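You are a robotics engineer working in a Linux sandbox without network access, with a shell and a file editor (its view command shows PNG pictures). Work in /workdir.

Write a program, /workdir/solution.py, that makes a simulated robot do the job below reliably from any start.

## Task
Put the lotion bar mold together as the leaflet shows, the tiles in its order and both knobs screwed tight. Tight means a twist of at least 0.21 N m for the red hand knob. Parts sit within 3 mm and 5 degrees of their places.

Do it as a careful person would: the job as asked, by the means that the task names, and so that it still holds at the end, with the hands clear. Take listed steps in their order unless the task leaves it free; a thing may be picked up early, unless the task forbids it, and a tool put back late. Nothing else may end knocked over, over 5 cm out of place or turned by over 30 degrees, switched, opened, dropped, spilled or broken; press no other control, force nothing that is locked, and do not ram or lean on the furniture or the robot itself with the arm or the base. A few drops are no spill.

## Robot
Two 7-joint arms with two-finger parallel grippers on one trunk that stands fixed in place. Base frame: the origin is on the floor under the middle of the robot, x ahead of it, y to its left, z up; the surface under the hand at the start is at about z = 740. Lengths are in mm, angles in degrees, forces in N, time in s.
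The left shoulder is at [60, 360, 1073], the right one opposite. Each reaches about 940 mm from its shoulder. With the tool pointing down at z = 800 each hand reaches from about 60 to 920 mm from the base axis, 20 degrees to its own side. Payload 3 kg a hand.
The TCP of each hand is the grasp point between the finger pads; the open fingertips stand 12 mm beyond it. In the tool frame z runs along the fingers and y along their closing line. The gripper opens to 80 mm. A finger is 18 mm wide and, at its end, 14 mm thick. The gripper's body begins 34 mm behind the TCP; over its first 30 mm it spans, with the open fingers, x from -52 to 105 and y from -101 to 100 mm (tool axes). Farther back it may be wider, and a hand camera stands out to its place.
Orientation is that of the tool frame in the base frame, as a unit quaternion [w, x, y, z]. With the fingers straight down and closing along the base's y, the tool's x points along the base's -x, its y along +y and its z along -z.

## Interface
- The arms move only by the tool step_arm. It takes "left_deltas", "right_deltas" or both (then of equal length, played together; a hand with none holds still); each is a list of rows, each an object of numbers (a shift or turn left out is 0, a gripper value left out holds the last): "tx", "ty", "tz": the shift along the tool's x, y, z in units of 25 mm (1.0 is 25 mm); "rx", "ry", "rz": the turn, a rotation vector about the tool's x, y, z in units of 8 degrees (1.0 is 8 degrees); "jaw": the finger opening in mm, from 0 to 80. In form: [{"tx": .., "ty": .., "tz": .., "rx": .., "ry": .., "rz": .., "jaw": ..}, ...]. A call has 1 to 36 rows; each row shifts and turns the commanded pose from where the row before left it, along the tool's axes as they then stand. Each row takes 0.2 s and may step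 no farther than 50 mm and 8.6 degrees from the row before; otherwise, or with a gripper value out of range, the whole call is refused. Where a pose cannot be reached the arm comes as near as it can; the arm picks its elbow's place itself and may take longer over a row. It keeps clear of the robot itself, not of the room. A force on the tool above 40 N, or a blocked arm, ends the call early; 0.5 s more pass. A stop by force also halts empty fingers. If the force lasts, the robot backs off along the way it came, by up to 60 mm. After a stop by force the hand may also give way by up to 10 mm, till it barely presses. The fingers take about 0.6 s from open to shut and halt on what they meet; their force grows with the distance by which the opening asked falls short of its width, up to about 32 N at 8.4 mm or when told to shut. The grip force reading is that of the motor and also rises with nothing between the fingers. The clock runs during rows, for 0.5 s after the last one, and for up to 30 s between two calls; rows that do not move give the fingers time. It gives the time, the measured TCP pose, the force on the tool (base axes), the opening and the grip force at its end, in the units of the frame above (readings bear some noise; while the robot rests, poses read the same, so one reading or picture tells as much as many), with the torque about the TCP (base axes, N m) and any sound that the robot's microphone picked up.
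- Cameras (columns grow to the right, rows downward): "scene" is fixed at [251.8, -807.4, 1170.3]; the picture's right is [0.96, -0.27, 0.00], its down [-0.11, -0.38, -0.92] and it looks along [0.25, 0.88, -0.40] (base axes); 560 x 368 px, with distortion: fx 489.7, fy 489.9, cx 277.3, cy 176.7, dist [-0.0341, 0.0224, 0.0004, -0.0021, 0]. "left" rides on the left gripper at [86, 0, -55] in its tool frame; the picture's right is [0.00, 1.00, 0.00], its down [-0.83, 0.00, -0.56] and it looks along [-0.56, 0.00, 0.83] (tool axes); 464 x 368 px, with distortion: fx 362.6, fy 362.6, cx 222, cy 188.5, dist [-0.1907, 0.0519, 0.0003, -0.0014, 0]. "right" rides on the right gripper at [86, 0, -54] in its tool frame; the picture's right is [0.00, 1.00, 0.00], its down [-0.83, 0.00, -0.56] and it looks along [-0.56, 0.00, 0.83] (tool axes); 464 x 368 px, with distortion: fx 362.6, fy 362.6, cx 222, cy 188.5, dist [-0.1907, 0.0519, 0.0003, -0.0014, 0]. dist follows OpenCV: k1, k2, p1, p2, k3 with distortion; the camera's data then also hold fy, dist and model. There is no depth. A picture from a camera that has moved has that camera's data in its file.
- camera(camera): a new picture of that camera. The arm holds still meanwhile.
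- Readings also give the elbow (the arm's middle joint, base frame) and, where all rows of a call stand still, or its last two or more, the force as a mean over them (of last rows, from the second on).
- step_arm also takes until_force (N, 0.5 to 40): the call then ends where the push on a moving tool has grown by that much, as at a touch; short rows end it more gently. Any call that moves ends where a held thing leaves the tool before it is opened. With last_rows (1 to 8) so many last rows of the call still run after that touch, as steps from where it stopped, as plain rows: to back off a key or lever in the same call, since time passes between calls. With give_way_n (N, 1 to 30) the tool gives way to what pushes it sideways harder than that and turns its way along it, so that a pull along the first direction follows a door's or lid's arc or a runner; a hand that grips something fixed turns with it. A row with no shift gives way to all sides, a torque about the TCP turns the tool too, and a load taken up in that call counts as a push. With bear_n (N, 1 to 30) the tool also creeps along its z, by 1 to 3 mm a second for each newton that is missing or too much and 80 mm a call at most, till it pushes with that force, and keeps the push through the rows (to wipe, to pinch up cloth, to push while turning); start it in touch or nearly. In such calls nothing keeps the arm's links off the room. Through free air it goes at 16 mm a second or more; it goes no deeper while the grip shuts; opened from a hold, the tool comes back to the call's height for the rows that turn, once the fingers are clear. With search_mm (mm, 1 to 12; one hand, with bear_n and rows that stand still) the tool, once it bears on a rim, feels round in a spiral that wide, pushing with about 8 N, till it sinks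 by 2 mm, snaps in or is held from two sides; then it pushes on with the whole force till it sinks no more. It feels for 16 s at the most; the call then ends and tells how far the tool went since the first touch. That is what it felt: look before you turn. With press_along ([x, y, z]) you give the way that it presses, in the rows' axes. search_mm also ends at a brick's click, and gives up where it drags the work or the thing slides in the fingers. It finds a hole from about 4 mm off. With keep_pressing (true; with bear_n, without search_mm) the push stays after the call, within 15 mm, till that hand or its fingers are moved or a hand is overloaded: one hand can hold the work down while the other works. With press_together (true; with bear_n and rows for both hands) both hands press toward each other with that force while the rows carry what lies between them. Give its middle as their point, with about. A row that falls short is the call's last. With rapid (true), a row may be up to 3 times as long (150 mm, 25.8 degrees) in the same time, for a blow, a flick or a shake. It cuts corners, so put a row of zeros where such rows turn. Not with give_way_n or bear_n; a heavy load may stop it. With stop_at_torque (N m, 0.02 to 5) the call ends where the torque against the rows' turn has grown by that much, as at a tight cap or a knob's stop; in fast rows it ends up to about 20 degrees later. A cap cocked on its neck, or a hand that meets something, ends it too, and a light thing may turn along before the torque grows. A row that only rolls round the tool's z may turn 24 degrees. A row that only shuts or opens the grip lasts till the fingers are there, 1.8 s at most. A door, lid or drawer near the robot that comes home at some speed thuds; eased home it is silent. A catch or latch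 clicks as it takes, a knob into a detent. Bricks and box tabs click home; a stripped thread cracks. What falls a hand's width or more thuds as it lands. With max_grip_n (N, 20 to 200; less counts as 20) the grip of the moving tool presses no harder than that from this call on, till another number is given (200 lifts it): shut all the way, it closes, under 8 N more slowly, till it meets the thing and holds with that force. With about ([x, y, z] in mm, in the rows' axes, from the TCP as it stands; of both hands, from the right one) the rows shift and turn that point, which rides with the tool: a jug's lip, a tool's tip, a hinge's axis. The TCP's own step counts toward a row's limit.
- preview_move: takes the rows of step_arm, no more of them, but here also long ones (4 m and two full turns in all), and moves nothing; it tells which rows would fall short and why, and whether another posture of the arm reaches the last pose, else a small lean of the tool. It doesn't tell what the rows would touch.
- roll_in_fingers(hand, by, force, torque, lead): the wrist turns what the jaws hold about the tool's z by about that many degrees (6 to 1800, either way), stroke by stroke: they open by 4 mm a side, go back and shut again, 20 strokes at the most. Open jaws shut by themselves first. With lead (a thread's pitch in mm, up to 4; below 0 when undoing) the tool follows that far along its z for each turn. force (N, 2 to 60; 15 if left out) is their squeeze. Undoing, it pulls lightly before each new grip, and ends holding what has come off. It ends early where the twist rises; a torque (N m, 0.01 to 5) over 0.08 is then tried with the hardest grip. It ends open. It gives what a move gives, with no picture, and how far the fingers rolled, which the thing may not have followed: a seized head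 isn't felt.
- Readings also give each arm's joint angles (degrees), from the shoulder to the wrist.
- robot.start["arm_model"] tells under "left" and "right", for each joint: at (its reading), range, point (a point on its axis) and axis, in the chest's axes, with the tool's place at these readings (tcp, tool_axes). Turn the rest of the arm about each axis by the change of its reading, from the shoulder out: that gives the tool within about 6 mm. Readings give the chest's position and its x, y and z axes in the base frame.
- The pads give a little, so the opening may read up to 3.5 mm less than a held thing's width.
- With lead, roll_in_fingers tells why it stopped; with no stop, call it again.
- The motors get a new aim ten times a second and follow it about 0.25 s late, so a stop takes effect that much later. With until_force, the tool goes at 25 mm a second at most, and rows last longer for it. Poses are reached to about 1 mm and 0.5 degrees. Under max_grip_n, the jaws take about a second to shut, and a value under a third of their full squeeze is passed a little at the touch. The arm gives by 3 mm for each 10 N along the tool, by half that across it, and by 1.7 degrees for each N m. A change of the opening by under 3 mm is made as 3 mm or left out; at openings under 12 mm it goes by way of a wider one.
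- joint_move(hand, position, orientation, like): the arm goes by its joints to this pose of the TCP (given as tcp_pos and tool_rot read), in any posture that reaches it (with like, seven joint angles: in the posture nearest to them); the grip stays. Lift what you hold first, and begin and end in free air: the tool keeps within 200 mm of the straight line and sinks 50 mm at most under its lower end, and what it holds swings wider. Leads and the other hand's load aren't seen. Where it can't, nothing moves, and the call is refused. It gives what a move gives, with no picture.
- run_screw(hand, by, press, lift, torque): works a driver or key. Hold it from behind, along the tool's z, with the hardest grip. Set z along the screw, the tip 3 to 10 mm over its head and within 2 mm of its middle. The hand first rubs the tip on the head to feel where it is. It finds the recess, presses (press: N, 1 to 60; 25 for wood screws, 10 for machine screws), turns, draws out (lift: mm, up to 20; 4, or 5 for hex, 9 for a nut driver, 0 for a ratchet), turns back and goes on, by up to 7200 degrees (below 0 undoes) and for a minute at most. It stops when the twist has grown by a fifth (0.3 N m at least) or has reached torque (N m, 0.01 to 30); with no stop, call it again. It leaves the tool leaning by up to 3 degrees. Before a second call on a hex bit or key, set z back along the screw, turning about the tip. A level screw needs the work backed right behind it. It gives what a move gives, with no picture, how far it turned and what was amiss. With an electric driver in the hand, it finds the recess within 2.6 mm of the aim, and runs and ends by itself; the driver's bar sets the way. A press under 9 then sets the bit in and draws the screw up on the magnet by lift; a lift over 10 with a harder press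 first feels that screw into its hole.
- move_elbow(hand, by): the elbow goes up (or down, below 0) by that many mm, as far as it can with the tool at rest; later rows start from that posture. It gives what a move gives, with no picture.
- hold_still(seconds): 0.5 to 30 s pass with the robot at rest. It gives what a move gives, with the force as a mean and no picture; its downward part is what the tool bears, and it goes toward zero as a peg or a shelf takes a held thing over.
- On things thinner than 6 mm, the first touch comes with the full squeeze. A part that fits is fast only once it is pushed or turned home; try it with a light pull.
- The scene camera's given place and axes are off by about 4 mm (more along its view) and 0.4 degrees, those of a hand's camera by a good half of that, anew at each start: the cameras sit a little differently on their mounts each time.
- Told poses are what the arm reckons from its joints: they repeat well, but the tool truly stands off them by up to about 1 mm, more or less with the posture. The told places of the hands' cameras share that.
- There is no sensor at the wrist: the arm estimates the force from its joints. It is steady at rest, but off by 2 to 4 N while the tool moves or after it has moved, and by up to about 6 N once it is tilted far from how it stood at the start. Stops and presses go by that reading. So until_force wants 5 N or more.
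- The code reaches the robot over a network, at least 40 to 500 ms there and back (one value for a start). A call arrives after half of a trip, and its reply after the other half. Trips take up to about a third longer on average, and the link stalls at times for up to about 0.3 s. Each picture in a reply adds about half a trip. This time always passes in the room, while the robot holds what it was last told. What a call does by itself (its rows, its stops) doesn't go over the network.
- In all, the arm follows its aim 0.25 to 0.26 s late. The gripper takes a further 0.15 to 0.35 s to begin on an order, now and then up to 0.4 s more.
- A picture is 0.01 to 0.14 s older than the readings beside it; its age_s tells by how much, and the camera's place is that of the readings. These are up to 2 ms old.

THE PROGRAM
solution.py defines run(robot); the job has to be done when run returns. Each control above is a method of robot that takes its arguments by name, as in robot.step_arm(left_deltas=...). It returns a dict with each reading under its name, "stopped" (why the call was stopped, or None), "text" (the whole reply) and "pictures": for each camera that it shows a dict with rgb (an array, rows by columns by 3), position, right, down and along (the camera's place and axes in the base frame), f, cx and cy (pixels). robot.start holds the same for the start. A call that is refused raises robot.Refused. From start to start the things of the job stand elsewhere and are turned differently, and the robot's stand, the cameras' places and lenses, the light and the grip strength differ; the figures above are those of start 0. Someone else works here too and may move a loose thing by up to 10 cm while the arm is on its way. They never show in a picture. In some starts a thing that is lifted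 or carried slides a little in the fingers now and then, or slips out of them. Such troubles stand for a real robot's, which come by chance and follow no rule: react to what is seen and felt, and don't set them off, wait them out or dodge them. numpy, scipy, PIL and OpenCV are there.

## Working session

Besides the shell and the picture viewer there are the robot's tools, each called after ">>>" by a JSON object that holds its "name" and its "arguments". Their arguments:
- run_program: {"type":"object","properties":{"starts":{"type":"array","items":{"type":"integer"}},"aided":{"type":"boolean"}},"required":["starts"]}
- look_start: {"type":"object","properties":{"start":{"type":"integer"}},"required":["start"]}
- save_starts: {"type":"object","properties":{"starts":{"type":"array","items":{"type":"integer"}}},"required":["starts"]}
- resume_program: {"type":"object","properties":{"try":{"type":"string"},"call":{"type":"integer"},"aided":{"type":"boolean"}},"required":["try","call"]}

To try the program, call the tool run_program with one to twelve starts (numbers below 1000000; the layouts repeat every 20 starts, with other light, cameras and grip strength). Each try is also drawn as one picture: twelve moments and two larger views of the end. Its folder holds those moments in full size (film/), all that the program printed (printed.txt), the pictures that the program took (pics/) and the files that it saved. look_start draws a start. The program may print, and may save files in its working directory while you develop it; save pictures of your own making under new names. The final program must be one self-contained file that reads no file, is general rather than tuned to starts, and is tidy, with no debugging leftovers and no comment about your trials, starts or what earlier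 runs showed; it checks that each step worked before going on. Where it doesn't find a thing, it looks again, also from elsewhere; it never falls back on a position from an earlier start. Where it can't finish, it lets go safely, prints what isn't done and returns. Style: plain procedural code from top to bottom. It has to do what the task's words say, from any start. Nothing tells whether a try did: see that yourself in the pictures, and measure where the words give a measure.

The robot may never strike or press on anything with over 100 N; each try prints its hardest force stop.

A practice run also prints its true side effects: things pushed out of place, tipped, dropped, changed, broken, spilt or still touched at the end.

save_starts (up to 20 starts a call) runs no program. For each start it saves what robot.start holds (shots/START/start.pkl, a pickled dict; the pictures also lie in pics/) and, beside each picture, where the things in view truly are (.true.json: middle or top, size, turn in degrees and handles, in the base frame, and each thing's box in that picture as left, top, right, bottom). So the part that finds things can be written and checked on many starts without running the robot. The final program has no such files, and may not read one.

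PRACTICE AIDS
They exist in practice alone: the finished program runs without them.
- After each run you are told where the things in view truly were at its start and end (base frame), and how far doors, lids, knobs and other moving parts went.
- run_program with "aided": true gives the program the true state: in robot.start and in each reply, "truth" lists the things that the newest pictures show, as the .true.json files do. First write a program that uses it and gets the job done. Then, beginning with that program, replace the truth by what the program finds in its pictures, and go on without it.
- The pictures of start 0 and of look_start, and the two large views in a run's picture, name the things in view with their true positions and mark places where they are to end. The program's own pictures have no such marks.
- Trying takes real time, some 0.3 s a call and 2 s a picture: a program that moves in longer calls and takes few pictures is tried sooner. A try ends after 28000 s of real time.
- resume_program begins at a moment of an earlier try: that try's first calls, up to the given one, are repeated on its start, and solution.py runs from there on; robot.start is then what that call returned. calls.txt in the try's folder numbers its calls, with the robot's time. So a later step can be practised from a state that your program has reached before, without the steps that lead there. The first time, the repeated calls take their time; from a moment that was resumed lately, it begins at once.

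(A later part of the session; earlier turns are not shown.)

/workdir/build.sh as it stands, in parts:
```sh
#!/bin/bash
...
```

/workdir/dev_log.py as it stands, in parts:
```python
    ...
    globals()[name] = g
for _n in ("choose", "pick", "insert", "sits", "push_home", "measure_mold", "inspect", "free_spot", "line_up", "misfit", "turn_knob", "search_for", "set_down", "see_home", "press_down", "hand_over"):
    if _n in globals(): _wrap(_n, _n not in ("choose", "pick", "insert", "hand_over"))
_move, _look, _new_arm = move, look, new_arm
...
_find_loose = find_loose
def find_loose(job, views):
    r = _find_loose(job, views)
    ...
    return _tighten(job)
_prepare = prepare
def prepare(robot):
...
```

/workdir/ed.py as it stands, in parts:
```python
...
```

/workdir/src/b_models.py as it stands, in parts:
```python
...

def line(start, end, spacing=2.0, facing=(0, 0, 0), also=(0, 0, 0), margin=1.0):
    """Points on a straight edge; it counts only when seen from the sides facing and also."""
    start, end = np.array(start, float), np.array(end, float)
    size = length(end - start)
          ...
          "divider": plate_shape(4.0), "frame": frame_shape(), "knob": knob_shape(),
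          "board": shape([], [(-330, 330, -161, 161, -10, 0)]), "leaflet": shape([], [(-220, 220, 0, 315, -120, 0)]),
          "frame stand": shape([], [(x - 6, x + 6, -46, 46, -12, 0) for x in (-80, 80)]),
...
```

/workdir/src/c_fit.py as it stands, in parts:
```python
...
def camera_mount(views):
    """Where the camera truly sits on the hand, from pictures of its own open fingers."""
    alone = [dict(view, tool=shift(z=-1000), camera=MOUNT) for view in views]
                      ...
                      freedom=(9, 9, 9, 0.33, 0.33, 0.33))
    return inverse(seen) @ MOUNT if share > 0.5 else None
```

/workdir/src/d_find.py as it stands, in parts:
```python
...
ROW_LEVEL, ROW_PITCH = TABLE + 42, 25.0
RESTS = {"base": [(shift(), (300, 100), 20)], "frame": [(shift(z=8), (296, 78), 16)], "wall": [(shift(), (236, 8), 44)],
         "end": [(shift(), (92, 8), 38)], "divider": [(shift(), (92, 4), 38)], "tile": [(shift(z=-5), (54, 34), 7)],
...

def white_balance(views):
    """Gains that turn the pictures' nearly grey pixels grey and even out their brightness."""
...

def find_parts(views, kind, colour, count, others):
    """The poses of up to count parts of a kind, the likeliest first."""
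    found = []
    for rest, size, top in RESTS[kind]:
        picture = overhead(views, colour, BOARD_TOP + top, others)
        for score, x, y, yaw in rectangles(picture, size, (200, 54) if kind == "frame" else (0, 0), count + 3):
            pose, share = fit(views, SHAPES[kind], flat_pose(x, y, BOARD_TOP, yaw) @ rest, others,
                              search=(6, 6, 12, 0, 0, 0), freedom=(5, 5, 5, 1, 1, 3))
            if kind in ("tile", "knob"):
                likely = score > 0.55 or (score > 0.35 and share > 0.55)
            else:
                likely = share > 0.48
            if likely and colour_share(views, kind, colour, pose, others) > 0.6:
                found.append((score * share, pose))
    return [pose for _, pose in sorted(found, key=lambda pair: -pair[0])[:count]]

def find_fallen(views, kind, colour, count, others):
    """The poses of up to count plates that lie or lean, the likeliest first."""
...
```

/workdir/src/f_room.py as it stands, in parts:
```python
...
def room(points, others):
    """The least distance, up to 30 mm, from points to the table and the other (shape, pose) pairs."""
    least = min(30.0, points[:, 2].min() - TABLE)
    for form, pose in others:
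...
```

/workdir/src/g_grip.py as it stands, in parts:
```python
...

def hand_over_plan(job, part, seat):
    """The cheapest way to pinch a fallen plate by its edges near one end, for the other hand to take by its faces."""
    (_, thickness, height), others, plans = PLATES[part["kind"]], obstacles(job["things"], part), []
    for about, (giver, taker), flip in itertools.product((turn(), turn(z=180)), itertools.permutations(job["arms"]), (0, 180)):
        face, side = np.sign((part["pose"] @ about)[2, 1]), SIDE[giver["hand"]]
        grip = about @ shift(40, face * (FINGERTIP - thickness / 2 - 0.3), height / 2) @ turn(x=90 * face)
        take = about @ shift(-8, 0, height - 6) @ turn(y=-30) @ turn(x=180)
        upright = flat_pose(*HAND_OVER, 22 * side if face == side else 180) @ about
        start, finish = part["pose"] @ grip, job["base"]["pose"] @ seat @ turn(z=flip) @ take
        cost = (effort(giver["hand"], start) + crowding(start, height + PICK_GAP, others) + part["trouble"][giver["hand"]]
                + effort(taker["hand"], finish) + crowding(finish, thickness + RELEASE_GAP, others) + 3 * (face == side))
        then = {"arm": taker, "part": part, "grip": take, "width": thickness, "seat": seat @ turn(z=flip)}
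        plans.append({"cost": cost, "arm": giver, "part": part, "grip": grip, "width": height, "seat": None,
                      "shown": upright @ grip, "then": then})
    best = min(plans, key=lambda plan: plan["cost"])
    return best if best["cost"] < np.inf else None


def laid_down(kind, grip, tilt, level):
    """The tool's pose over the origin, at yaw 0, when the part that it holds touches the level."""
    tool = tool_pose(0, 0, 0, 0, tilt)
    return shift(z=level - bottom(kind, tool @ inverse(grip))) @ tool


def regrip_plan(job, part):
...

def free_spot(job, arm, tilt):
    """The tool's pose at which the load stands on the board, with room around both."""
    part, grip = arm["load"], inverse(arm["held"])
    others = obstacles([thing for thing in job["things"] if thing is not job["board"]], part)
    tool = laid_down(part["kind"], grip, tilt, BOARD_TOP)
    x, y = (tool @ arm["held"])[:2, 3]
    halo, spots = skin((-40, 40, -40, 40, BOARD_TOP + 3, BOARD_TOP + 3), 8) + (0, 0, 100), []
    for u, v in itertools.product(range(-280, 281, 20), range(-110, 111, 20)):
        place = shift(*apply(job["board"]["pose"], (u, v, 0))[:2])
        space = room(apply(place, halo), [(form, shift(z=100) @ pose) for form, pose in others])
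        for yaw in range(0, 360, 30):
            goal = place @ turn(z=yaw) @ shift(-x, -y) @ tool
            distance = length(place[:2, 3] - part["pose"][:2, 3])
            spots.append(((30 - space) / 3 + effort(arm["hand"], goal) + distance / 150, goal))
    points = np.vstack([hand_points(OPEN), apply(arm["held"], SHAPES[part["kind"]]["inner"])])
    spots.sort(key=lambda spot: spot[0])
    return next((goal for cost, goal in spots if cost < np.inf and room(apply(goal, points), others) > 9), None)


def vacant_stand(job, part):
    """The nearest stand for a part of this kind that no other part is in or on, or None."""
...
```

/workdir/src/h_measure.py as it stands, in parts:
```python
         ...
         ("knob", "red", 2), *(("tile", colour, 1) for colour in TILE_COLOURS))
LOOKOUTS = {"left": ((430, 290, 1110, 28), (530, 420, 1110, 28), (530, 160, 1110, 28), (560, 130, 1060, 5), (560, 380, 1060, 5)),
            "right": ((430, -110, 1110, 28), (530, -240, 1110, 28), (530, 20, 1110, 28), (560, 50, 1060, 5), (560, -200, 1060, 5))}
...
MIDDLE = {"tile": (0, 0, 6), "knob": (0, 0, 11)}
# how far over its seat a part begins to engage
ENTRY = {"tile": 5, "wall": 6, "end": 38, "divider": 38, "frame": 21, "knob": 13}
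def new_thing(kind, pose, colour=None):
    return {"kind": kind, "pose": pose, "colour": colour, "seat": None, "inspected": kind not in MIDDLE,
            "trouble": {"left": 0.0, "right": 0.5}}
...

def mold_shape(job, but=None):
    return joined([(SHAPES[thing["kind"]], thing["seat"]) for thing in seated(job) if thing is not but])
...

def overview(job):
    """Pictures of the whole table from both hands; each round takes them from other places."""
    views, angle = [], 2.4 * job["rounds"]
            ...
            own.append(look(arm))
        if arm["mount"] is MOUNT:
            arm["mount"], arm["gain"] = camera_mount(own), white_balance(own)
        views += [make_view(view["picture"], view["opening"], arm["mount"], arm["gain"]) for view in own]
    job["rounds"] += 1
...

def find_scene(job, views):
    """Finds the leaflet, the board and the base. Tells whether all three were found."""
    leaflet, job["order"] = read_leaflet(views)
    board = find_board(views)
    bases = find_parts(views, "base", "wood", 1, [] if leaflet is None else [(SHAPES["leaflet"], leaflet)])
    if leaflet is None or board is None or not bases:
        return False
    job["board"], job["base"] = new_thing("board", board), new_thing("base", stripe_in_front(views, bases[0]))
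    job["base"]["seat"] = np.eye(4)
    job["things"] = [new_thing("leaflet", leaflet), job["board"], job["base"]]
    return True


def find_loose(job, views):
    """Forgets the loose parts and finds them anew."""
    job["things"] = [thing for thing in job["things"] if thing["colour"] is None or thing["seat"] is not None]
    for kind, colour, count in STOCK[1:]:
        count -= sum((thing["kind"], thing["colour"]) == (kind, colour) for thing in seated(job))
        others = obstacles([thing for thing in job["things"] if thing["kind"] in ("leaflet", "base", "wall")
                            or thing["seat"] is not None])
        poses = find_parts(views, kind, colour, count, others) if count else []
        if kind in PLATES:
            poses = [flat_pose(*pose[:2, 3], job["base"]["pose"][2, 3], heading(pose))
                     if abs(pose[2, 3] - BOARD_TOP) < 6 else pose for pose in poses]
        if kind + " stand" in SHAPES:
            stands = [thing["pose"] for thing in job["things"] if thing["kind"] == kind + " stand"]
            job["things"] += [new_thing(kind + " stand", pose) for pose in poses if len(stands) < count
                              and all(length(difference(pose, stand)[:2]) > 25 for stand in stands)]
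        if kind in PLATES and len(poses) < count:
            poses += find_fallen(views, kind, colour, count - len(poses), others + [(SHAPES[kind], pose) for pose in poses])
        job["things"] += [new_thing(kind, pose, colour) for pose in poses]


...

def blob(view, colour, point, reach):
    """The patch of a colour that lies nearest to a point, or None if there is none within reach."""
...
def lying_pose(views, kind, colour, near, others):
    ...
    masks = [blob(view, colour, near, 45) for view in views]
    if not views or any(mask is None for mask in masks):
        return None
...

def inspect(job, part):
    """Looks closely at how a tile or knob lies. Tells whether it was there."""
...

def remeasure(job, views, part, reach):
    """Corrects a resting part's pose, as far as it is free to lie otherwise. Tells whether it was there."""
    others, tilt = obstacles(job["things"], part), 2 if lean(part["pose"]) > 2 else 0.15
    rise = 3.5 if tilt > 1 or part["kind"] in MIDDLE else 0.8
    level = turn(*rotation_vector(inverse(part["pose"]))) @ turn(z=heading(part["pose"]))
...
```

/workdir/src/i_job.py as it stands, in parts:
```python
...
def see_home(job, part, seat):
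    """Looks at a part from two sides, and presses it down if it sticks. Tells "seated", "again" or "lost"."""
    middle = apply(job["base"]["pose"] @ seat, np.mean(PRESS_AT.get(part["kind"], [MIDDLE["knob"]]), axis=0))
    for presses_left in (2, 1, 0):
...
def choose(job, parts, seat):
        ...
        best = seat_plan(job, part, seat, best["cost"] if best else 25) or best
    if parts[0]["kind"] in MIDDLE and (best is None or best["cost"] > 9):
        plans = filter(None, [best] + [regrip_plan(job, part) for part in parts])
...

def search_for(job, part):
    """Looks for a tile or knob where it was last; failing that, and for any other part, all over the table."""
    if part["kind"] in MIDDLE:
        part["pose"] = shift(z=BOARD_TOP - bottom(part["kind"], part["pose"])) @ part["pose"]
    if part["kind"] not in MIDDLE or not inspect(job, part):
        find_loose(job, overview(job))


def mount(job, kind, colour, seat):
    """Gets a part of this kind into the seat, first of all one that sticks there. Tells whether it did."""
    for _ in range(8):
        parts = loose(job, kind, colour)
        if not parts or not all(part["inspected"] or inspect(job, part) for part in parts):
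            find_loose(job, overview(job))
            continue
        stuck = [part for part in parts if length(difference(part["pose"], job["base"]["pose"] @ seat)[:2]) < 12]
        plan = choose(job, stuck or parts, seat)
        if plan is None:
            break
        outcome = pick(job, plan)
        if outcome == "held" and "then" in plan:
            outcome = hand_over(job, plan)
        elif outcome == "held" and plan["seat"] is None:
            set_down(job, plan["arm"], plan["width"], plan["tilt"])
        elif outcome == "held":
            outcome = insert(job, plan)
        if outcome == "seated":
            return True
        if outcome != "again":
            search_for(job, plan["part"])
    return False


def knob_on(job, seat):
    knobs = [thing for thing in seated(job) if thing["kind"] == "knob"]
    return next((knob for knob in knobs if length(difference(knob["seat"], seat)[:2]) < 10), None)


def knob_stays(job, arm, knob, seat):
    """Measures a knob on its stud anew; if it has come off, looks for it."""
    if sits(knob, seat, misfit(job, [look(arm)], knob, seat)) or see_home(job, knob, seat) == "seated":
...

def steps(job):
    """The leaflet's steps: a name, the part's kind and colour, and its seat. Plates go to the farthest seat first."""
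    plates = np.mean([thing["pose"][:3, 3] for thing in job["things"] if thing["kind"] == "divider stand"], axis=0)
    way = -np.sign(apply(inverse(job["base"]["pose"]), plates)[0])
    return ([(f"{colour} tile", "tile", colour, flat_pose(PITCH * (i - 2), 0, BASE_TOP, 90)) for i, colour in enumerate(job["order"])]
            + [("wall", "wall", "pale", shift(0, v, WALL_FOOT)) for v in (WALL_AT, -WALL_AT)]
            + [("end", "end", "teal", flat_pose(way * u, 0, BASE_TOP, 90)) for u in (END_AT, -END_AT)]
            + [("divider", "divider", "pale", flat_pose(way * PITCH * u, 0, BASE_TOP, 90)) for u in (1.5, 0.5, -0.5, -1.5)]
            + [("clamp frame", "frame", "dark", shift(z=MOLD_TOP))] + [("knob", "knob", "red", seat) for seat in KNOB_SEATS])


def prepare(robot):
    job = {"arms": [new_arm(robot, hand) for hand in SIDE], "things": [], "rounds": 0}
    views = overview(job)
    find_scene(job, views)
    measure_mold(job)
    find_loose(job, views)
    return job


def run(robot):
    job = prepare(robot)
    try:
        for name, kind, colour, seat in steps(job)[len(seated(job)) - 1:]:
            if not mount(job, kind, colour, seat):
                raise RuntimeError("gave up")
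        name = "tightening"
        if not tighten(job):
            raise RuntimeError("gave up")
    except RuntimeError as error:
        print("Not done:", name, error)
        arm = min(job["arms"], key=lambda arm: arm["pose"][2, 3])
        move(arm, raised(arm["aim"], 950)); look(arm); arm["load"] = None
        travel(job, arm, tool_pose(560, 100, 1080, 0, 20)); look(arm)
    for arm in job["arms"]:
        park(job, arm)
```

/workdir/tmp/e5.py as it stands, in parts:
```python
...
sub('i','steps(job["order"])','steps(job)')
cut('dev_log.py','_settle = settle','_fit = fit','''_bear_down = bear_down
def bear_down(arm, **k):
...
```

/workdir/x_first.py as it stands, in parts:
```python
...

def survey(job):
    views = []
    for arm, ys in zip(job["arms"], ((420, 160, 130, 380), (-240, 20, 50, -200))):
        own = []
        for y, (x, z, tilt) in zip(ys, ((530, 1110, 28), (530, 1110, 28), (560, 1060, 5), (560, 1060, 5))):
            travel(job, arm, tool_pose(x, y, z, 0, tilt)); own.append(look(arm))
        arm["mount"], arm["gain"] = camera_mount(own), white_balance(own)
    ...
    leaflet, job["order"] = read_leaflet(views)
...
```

```bash
cd /workdir && cp -r src src_v28 && python - <<'E'
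from ed import *
# --- hand-over: only the posture that the giver reaches well
cut('g','def hand_over_plan','def laid_down','''def hand_over_plan(job, part, seat):
    """The cheapest way to pinch a fallen plate by its edges near one end, for the other hand to take by its faces.

    Each hand can hold a plate upright by only one of its ends; taken by the other end, it is first set down elsewhere.
    """
    (_, thickness, height), others, plans = PLATES[part["kind"]], obstacles(job["things"], part), []
    for about, (giver, taker) in itertools.product((turn(), turn(z=180)), itertools.permutations(job["arms"])):
        face = np.sign((part["pose"] @ about)[2, 1])
        grip = about @ shift(40, face * (FINGERTIP - thickness / 2 - 0.3), height / 2) @ turn(x=90 * face)
        start = part["pose"] @ grip
        cost = effort(giver["hand"], start) + crowding(start, height + PICK_GAP, others) + part["trouble"][giver["hand"]]
        plan = {"cost": cost + 15, "arm": giver, "part": part, "grip": grip, "width": height, "seat": None, "tilt": 0.0}
        plans.append(plan)
        take = about @ shift(-8, 0, height - 6) @ turn(y=-30) @ turn(x=180)
        for turned in (seat, seat @ turn(z=180)) if face != SIDE[giver["hand"]] else ():
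            end = job["base"]["pose"] @ turned @ take
            plans.append(dict(plan, shown=flat_pose(*HAND_OVER, 180) @ about @ grip,
                              cost=cost + effort(taker["hand"], end) + crowding(end, thickness + RELEASE_GAP, others),
                              then={"arm": taker, "part": part, "grip": take, "width": thickness, "seat": turned}))
    best = min(plans, key=lambda plan: plan["cost"])
    return best if best["cost"] < np.inf else None


''')
cut('g','def free_spot','def vacant_stand','''def free_spot(job, arm, tilt):
    """The tool's pose at which the load rests on the board with room around both; a plate, within both hands' reach."""
    part, grip = arm["load"], inverse(arm["held"])
    hands = SIDE if part["kind"] in PLATES else [arm["hand"]]
    others = obstacles(job["things"], part, job["board"])
    tool = laid_down(part["kind"], grip, tilt, BOARD_TOP)
    x, y = (tool @ arm["held"])[:2, 3]
    halo, spots = skin((-40, 40, -40, 40, BOARD_TOP + 3, BOARD_TOP + 3), 8), []
    for u, v in itertools.product(range(-280, 281, 20), range(-110, 111, 20)):
        place = shift(*apply(job["board"]["pose"], (u, v, 0))[:2])
        cost = (30 - room(apply(place, halo), others)) / 3 + length(place[:2, 3] - part["pose"][:2, 3]) / 150
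        for yaw in range(0, 360, 30):
            goal = place @ turn(z=yaw) @ shift(-x, -y) @ tool
            spots.append((cost + sum(effort(hand, goal) for hand in hands), goal))
    points = np.vstack([hand_points(OPEN), apply(arm["held"], SHAPES[part["kind"]]["inner"])])
    spots = [goal for cost, goal in sorted(spots, key=lambda spot: spot[0]) if cost < np.inf]
    return next((goal for goal in spots if room(apply(goal, points), others) > 9), spots[0])


''')
# room(): the table is kept apart from the things
sub('f','''    """The least distance, up to 30 mm, from points to the table and the other (shape, pose) pairs."""
    least = min(30.0, points[:, 2].min() - TABLE)''','''    """The least distance, up to 30 mm, from points to the other (shape, pose) pairs."""
    least = 30.0''')
sub('b','''          "board": shape''','''          "table": shape([], [(0, 1200, -800, 800, -200, 0)]),
          "board": shape''')
E
grep -n "room(" src/*.py
```

```text
src/f_room.py:26:def room(points, others):
src/f_room.py:106:        space = min(room(apply(pose, points), others) for a, b in zip(way, way[1:]) for pose in between(a, b, 20))
src/g_grip.py:45:    space = room(apply(shift(z=2) @ tool, hand_points(min(opening, OPEN))), others)
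src/g_grip.py:134:        cost = (30 - room(apply(place, halo), others)) / 3 + length(place[:2, 3] - part["pose"][:2, 3]) / 150
src/g_grip.py:140:    return next((goal for goal in spots if room(apply(goal, points), others) > 9), spots[0])
src/h_measure.py:104:        if room(apply(tool, points), others) > 20:
```

```bash
cd /workdir && python - <<'E'
from ed import *
sub('f','''def room(points, others):
    """The least distance, up to 30 mm, from points to the other (shape, pose) pairs."""
    least = 30.0''','''def room(points, others, ground=TABLE):
    """The least distance, up to 30 mm, from points to the ground and the other (shape, pose) pairs."""
    least = min(30.0, points[:, 2].min() - ground)''')
sub('b','''          "table": shape([], [(0, 1200, -800, 800, -200, 0)]),
''','')
sub('g','room(apply(place, halo), others)) / 3','room(apply(place, halo), others, 0)) / 3')

# --- survey, mold re-finding
cut('h','def find_scene','def find_loose','''def find_scene(job, views):
    """Finds the leaflet and the board. Tells whether both were found."""
    leaflet, order = read_leaflet(views)
    board = find_board(views)
    if leaflet is not None and board is not None:
        job["order"], job["board"] = order, new_thing("board", board)
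        job["things"] = [new_thing("leaflet", leaflet), job["board"]]
    return job["board"] is not None


def find_mold(job, views):
    """Finds the base with what sits on it, wherever it stands. Tells whether it did."""
    others = obstacles([thing for thing in job["things"] if thing["kind"] == "leaflet"])
    wood = overhead(views, "wood", BOARD_TOP + BASE_TOP, others)
    form, found = mold_shape(job) if job["base"] else SHAPES["base"], []
    for score, x, y, yaw in rectangles(wood, (300, 100), (200, 54) if len(seated(job)) > 3 else (0, 0), 4):
        guess = stripe_in_front(views, flat_pose(x, y, BOARD_TOP, yaw))
        pose, share = fit(views, form, guess, others, search=(6, 6, 6, 0, 0, 0), freedom=(5, 5, 5, 0.3, 0.3, 3))
        if share > 0.4:
            found.append((score * share, stripe_in_front(views, pose)))
    if found and job["base"] is None:
        job["base"] = dict(new_thing("base", np.eye(4)), seat=np.eye(4))
        job["things"].append(job["base"])
    if found:
        move_mold(job, max(found, key=lambda pair: pair[0])[1])
    return bool(found)


''')
sub('h','''        job["things"] += [new_thing(kind, pose, colour) for pose in poses]
''','''        job["things"] += [new_thing(kind, pose, colour) for pose in poses]
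''')
sub('h','''def overview(job):
    """Pictures of the whole table from both hands; each round takes them from other places."""''','''def overview(job):
    """Pictures of the whole table from both hands; each round takes them from other places."""''')
sub('h','''        if arm["mount"] is MOUNT:
            arm["mount"], arm["gain"] = camera_mount(own), white_balance(own)
''','''        if arm["mount"] is MOUNT:
            arm["mount"], arm["gain"] = camera_mount(own), white_balance(own)
''')
sub('c','''    """Where the camera truly sits on the hand, from pictures of its own open fingers."""''','''    """Where the camera truly sits on the hand, from pictures of its own open fingers; MOUNT if they don't show."""''')
sub('c','if share > 0.5 else None','if share > 0.5 else MOUNT')
sub('h','def blob(view','''def survey(job):
    """Looks over the whole table, and finds the mold and the loose parts anew. Tells whether the mold was found."""
    views = overview(job)
    if job["board"] is None and not find_scene(job, views):
        return False
    there = bool(job["base"] and measure_mold(job) or find_mold(job, views) and measure_mold(job))
    if job["base"]:
        find_loose(job, views)
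    return there


def blob(view''')
sub('h','def mold_shape(job','''def missing(job, kind, colour):
    """How many parts of a kind are nowhere to be seen."""
    return STOCK[kind, colour] - sum((thing["kind"], thing["colour"]) == (kind, colour) for thing in job["things"])


def mold_shape(job''')
cut('h','STOCK = ','LOOKOUTS','''STOCK = {("frame", "dark"): 1, ("wall", "pale"): 2, ("end", "teal"): 2, ("divider", "pale"): 4, ("knob", "red"): 2,
         **{("tile", colour): 1 for colour in TILE_COLOURS}}
''')
sub('h','''    for kind, colour, count in STOCK[1:]:
        count -= sum((thing["kind"], thing["colour"]) == (kind, colour) for thing in seated(job))
''','''    for kind, colour in STOCK:
        count = missing(job, kind, colour)
''')
sub('d','''RESTS = {"base": [(shift(), (300, 100), 20)], "frame"''','''RESTS = {"frame"''')
E
sed -n '/^RESTS/,/^$/p' src/d_find.py
```

```text
RESTS = {"frame": [(shift(z=8), (296, 78), 16)], "wall": [(shift(), (236, 8), 44)],
         "end": [(shift(), (92, 8), 38)], "divider": [(shift(), (92, 4), 38)], "tile": [(shift(z=-5), (54, 34), 7)],
         "knob": [(shift(z=-5), (26, 26), 10)]}
```

```bash
cd /workdir && python - <<'E'
from ed import *
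cut('d','RESTS = ','def white_balance','''# how high over the board a part's origin lies in stock, its outline from above, and the level at which that shows
RESTS = {"frame": (8, (296, 78), 16), "wall": (0, (236, 8), 44), "end": (0, (92, 8), 38), "divider": (0, (92, 4), 38),
         "tile": (-5, (54, 34), 7), "knob": (-5, (26, 26), 10)}


''')
cut('d','def find_parts','def find_fallen','''def find_parts(views, kind, colour, count, others):
    """The poses of up to count parts of a kind that lie as in stock, the likeliest first."""
    (height, size, level), found = RESTS[kind], []
    picture = overhead(views, colour, BOARD_TOP + level, others)
    for score, x, y, yaw in rectangles(picture, size, (200, 54) if kind == "frame" else (0, 0), count + 3):
        pose, share = fit(views, SHAPES[kind], flat_pose(x, y, BOARD_TOP + height, yaw), others,
                          search=(6, 6, 12, 0, 0, 0), freedom=(5, 5, 5, 1, 1, 3))
        likely = score > 0.55 or (score > 0.35 and share > 0.55) if kind in LIES else share > 0.48
        if likely and colour_share(views, kind, colour, pose, others) > 0.6:
            found.append((score * share, pose))
    return [pose for _, pose in sorted(found, key=lambda pair: -pair[0])[:count]]


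''')
cut('h','LIES = ','# how far over','')
sub('d','''def white_balance''','''# the ways in which the small parts may lie
LIES = {"tile": [turn(x=a) @ turn(z=b) for a, b in ((0, 0), (18, 0), (-18, 0), (18, 90), (-18, 90), (90, 0), (90, 90))],
        "knob": [turn(x=a) @ turn(z=b) for a in (0, 52, 90, 180) for b in (0, 30)]}


def white_balance''')
sub('d','''(26, 26), 10)}


# the ways''','''(26, 26), 10)}
# the ways''')
sub('b','''

def line(''','''MIDDLE = {"tile": (0, 0, 6), "knob": (0, 0, 11), "wall": (0, 0, 22), "end": (0, 0, 19), "divider": (0, 0, 19),
          "frame": (0, 0, 4)}


def line(''')
sub('h','"inspected": kind not in MIDDLE,','"inspected": kind not in LIES and lean(pose) < 4,')
sub('h','part["kind"] in MIDDLE else 0.8','part["kind"] in LIES else 0.8')
cut('h','def inspect','def remeasure','''def fallen_pose(views, kind, colour, guess, others):
    """The pose, near guess, of a larger part that lies anyhow, or None."""
    pose, share = fit(views, SHAPES[kind], guess, others, (3, 5, 3, 0, 0, 0), (4, 4, 4, 10, 10, 10), shift(*MIDDLE[kind]), SLACK)
    return pose if share > 0.5 and colour_share(views, kind, colour, pose, others) > 0.6 else None


def inspect(job, part):
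    """Looks closely at how a part lies. Tells whether it was there."""
    kind, others = part["kind"], obstacles(job["things"], part)
    near = apply(part["pose"], MIDDLE[kind])
    views = look_around(job, near, 260 if kind in ("wall", "frame") else 200)
    if not views:
        return False
    if kind in LIES:
        pose = lying_pose(views, kind, part["colour"], near, others)
    else:
        pose = fallen_pose(views, kind, part["colour"], part["pose"], others)
    if pose is not None:
        part["pose"], part["inspected"] = pose, True
    return pose is not None


''')
sub('h','if not views or any(mask is None','if any(mask is None')
sub('i','''np.mean(PRESS_AT.get(part["kind"], [MIDDLE["knob"]]), axis=0))''','''np.mean(PRESS_AT.get(part["kind"], [MIDDLE["knob"]]), axis=0))''')
sub('i','if parts[0]["kind"] in MIDDLE and','if parts[0]["kind"] in LIES and')
cut('i','def search_for','def knob_on','''def search_for(job, part):
    """Looks for a tile or knob where it was last; failing that, and for any other part, all over the table."""
    if part["kind"] in LIES:
        part["pose"] = shift(z=BOARD_TOP - bottom(part["kind"], part["pose"])) @ part["pose"]
    if part["kind"] not in LIES or not inspect(job, part):
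        survey(job)


def found_in_seat(job, kind, colour, seat):
    """Looks for a missing part in its seat. Tells whether it is seated there."""
    part = new_thing(kind, job["base"]["pose"] @ seat, colour)
    job["things"].append(part)
    outcome = see_home(job, part, seat)
    if outcome == "lost":
        job["things"].pop()
    return outcome == "seated"


def mount(job, kind, colour, seat):
    """Gets a part of this kind into the seat, first of all one that sticks there. Tells whether it did."""
    for attempt in range(12):
        if attempt and missing(job, kind, colour) and found_in_seat(job, kind, colour, seat):
            return True
        parts = [part for part in loose(job, kind, colour) if part["inspected"] or inspect(job, part)]
        stuck = [part for part in parts if length(difference(part["pose"], job["base"]["pose"] @ seat)[:2]) < 12]
        plan = choose(job, stuck or parts, seat) if parts else None
        if plan is None:
            survey(job)
            continue
        outcome = pick(job, plan)
        if outcome == "held" and "then" in plan:
            outcome = hand_over(job, plan)
        elif outcome == "held" and plan["seat"] is None:
            set_down(job, plan["arm"], plan["width"], plan["tilt"])
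        elif outcome == "held":
            outcome = insert(job, plan)
        if outcome == "seated":
            return True
        if outcome != "again":
            search_for(job, plan["part"])
    return False


''')
cut('i','def steps',None,'''def steps(job):
    """The leaflet's steps: a name, the part's kind and colour, and its seat. Plates go to the farthest seat first."""
    stands = [thing["pose"] for thing in job["things"] if thing["kind"] == "divider stand"]
    way = -1 if sum((inverse(job["base"]["pose"]) @ stand)[0, 3] for stand in stands) > 0 else 1
    return ([(f"{colour} tile", "tile", colour, flat_pose(PITCH * (i - 2), 0, BASE_TOP, 90)) for i, colour in enumerate(job["order"])]
            + [("wall", "wall", "pale", shift(0, v, WALL_FOOT)) for v in (WALL_AT, -WALL_AT)]
            + [("end", "end", "teal", flat_pose(way * u, 0, BASE_TOP, 90)) for u in (END_AT, -END_AT)]
            + [("divider", "divider", "pale", flat_pose(way * PITCH * u, 0, BASE_TOP, 90)) for u in (1.5, 0.5, -0.5, -1.5)]
            + [("clamp frame", "frame", "dark", shift(z=MOLD_TOP))] + [("knob", "knob", "red", seat) for seat in KNOB_SEATS])


def prepare(job):
    """Surveys the table, again from elsewhere while something is missing. Tells whether the work can begin."""
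    for _ in range(3):
        ready = survey(job)
        if ready and not any(missing(job, kind, colour) for kind, colour in STOCK):
            break
    return ready


def assemble(job):
    """Does the leaflet's steps in their order. Gives what isn't done, or None."""
    if not prepare(job):
        return "nothing is put together, as the leaflet, the board or the base wasn't found"
    todo = steps(job)
    for index, (name, kind, colour, seat) in enumerate(todo):
        if not mount(job, kind, colour, seat):
            return "still to be fitted and screwed down: " + ", ".join(step[0] for step in todo[index:])
    if not tighten(job):
        return "the knobs aren't tight"
    return None if measure_mold(job) else "the finished mold couldn't be checked"


def run(robot):
    job = {"arms": [new_arm(robot, hand) for hand in SIDE], "things": [], "board": None, "base": None, "rounds": 0}
    try:
        undone = assemble(job)
    except robot.Refused as refusal:
        undone = f"the work was broken off, as the robot refused a call ({refusal})"
    for arm in job["arms"]:
        if arm["load"]:
            set_down(job, arm, arm["opening"])
        park(job, arm)
    print(f"Not done: {undone}." if undone else "The mold is put together and both knobs are tight.")
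''')
cut('dev_log.py','_prepare = prepare',None,'''_prepare, _steps = prepare, steps
def prepare(job):
    if "_STATE" not in globals(): return _prepare(job)
    _N["call"], old = _pk.loads(_zl.decompress(_b64.b64decode(_STATE)))
    for arm, new in zip(old["arms"], job["arms"]): arm["robot"] = new["robot"]
    job.update(old)
    return True
def steps(job): return _steps(job)[len(seated(job)) - 1:]
''')
sub('dev_log.py','"hand_over"):\n    if _n','"hand_over", "found_in_seat", "find_mold"):\n    if _n')
E
cat > x_drop.py <<'E'
# ---- experiment: lets parts fall on their way (never in the final program)
import random as _rnd
_DROP = {"kinds": {"divider": 0.6, "end": 0.6, "wall": 0.6, "frame": 0.7, "tile": 0.3, "knob": 0.5}, "armed": None, "done": set()}
_pick0, _move0, _mount0 = pick, move, mount
def pick(job, plan):
    r = _pick0(job, plan)
    key = len(seated(job))
    if not _DROP.get("seeded"): _rnd.seed(int(job["arms"][0]["mount"][0, 3] * 1e6)); _DROP["seeded"] = True
    if r == "held" and key not in _DROP["done"]:
        _DROP["done"].add(key)
        if _rnd.random() < _DROP["kinds"][plan["part"]["kind"]]: _DROP["armed"] = _rnd.uniform(20, 150)
    return r
def move(arm, *path, **k):
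    if _DROP["armed"] is None or arm["load"] is None: return _move0(arm, *path, **k)
    far, _DROP["armed"] = _DROP["armed"], None
    poses = [arm["aim"]]
    for goal in path:
        if not np.allclose(goal, poses[-1]): poses += between(poses[-1], goal, 40.0)
    way = np.cumsum([length(difference(b, a)[:3]) for a, b in zip(poses, poses[1:])])
    n = min(int(np.searchsorted(way, far)), len(way) - 1)
    rows = rows_through(poses)[:n + 3]
    rows[max(n - 1, 0)]["jaw"] = min(80, arm["opening"] + 14)
    take_reading(arm, arm["robot"].step_arm(**{arm["hand"] + "_deltas": rows}))
    take_reading(arm, arm["robot"].step_arm(**{arm["hand"] + "_deltas": [{"jaw": 0.0}, {}]}))
    arm["aim"] = arm["pose"]
    log("EVENT", f"DROP({far:.0f})")
    return False
def mount(job, kind, colour, seat):
    ok = _mount0(job, kind, colour, seat)
    if not ok: log("EVENT", "GAVEUP")
    return ok
E
cat > t_mold.py <<'E'
from dv import *
for run in sorted(glob.glob('runs/024_*')+glob.glob('runs/023_*')):
    views=[vv(run,n) for n in range(10)]
    # survey views were saved before calibration
    st=pickle.load(open(sorted(glob.glob(run+'/state*.pkl'))[0],'rb'))[1]
    arms={a['hand']:a for a in st['arms']}
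    views=[make_view(v['picture'],v['opening'],arms[v['hand']]['mount'],arms[v['hand']]['gain']) for v in views]
    job={"things":[],"board":None,"base":None}
    t=time.time(); a=find_scene(job,views); b=find_mold(job,views)
    print(run,a,b,difference(job['base']['pose'],st['base']['pose']).round(1),round(time.time()-t,1))
E
python t_mold.py
```

```text
runs/023_start49 True True [-0.2 -0.1  3.8 -0.1  0.2  0.4] 2.1
runs/023_start50 True True [ 0.4 -0.2 -0.4  0.   0.2  0.1] 2.3
runs/023_start53 True True [-1.7 -0.8  2.4  0.   0.2  0.1] 2.4
runs/023_start55 True True [-1.7 -0.2  0.7  0.  -0.2  0.1] 2.1
runs/023_start61 True True [ 0.8 -1.6 -1.9 -0.   0.8 -0. ] 2.1
runs/023_start63 True True [ 0.5 -0.5 -0.6  0.1  0.   0.1] 2.1
runs/023_start66 True True [1.1 0.2 0.  0.1 0.3 0. ] 2.0
runs/023_start67 True True [-0.1 -0.9  1.1 -0.1  0.4  0.1] 2.0
runs/024_start68 True True [-0.2  0.2  1.7  0.2  0.1  0.1] 2.1
runs/024_start69 True True [-1.8  0.8  2.5  0.  -0.  -0.2] 2.1
runs/024_start70 True True [-1.5 -0.4  0.4 -0.1  0.5  0.1] 2.1
runs/024_start71 True True [ 0.9  0.1 -0.8  0.  -0.  -0.1] 2.0
runs/024_start72 True True [-0.4 -1.3  3.5  0.1  0.1  0.5] 2.2
runs/024_start73 True True [-1.3  0.2  1.8  0.1 -0.   0.1] 2.2
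runs/024_start74 True True [-1.   0.5 -0.2  0.1  0.2 -0.1] 2.3
runs/024_start75 True True [0.2 0.1 1.9 0.  0.1 0.1] 2.2
runs/024_start76 True True [-1.4  0.7 -0.1  0.   0.1 -0.1] 2.1
runs/024_start77 True True [-1.2 -2.1 -1.3 -0.   0.8 -0.2] 2.2
runs/024_start78 True True [-0.1 -0.3  0.6 -0.1  0.1  0.1] 2.2
runs/024_start79 True True [ 1.  -0.8  1.2 -0.   0.2  0.2] 2.1
```

```bash
cd /workdir && python - <<'E'
from ed import *
sub('h','''            found.append((score * share, stripe_in_front(views, pose)))''','''            found.append((score * share, stripe_in_front(views, flat_pose(*pose[:2, 3], BOARD_TOP, heading(pose)))))''')
E
./build.sh dev_log.py x_drop.py && python -c "import solution"
```

```text
(no output)
```

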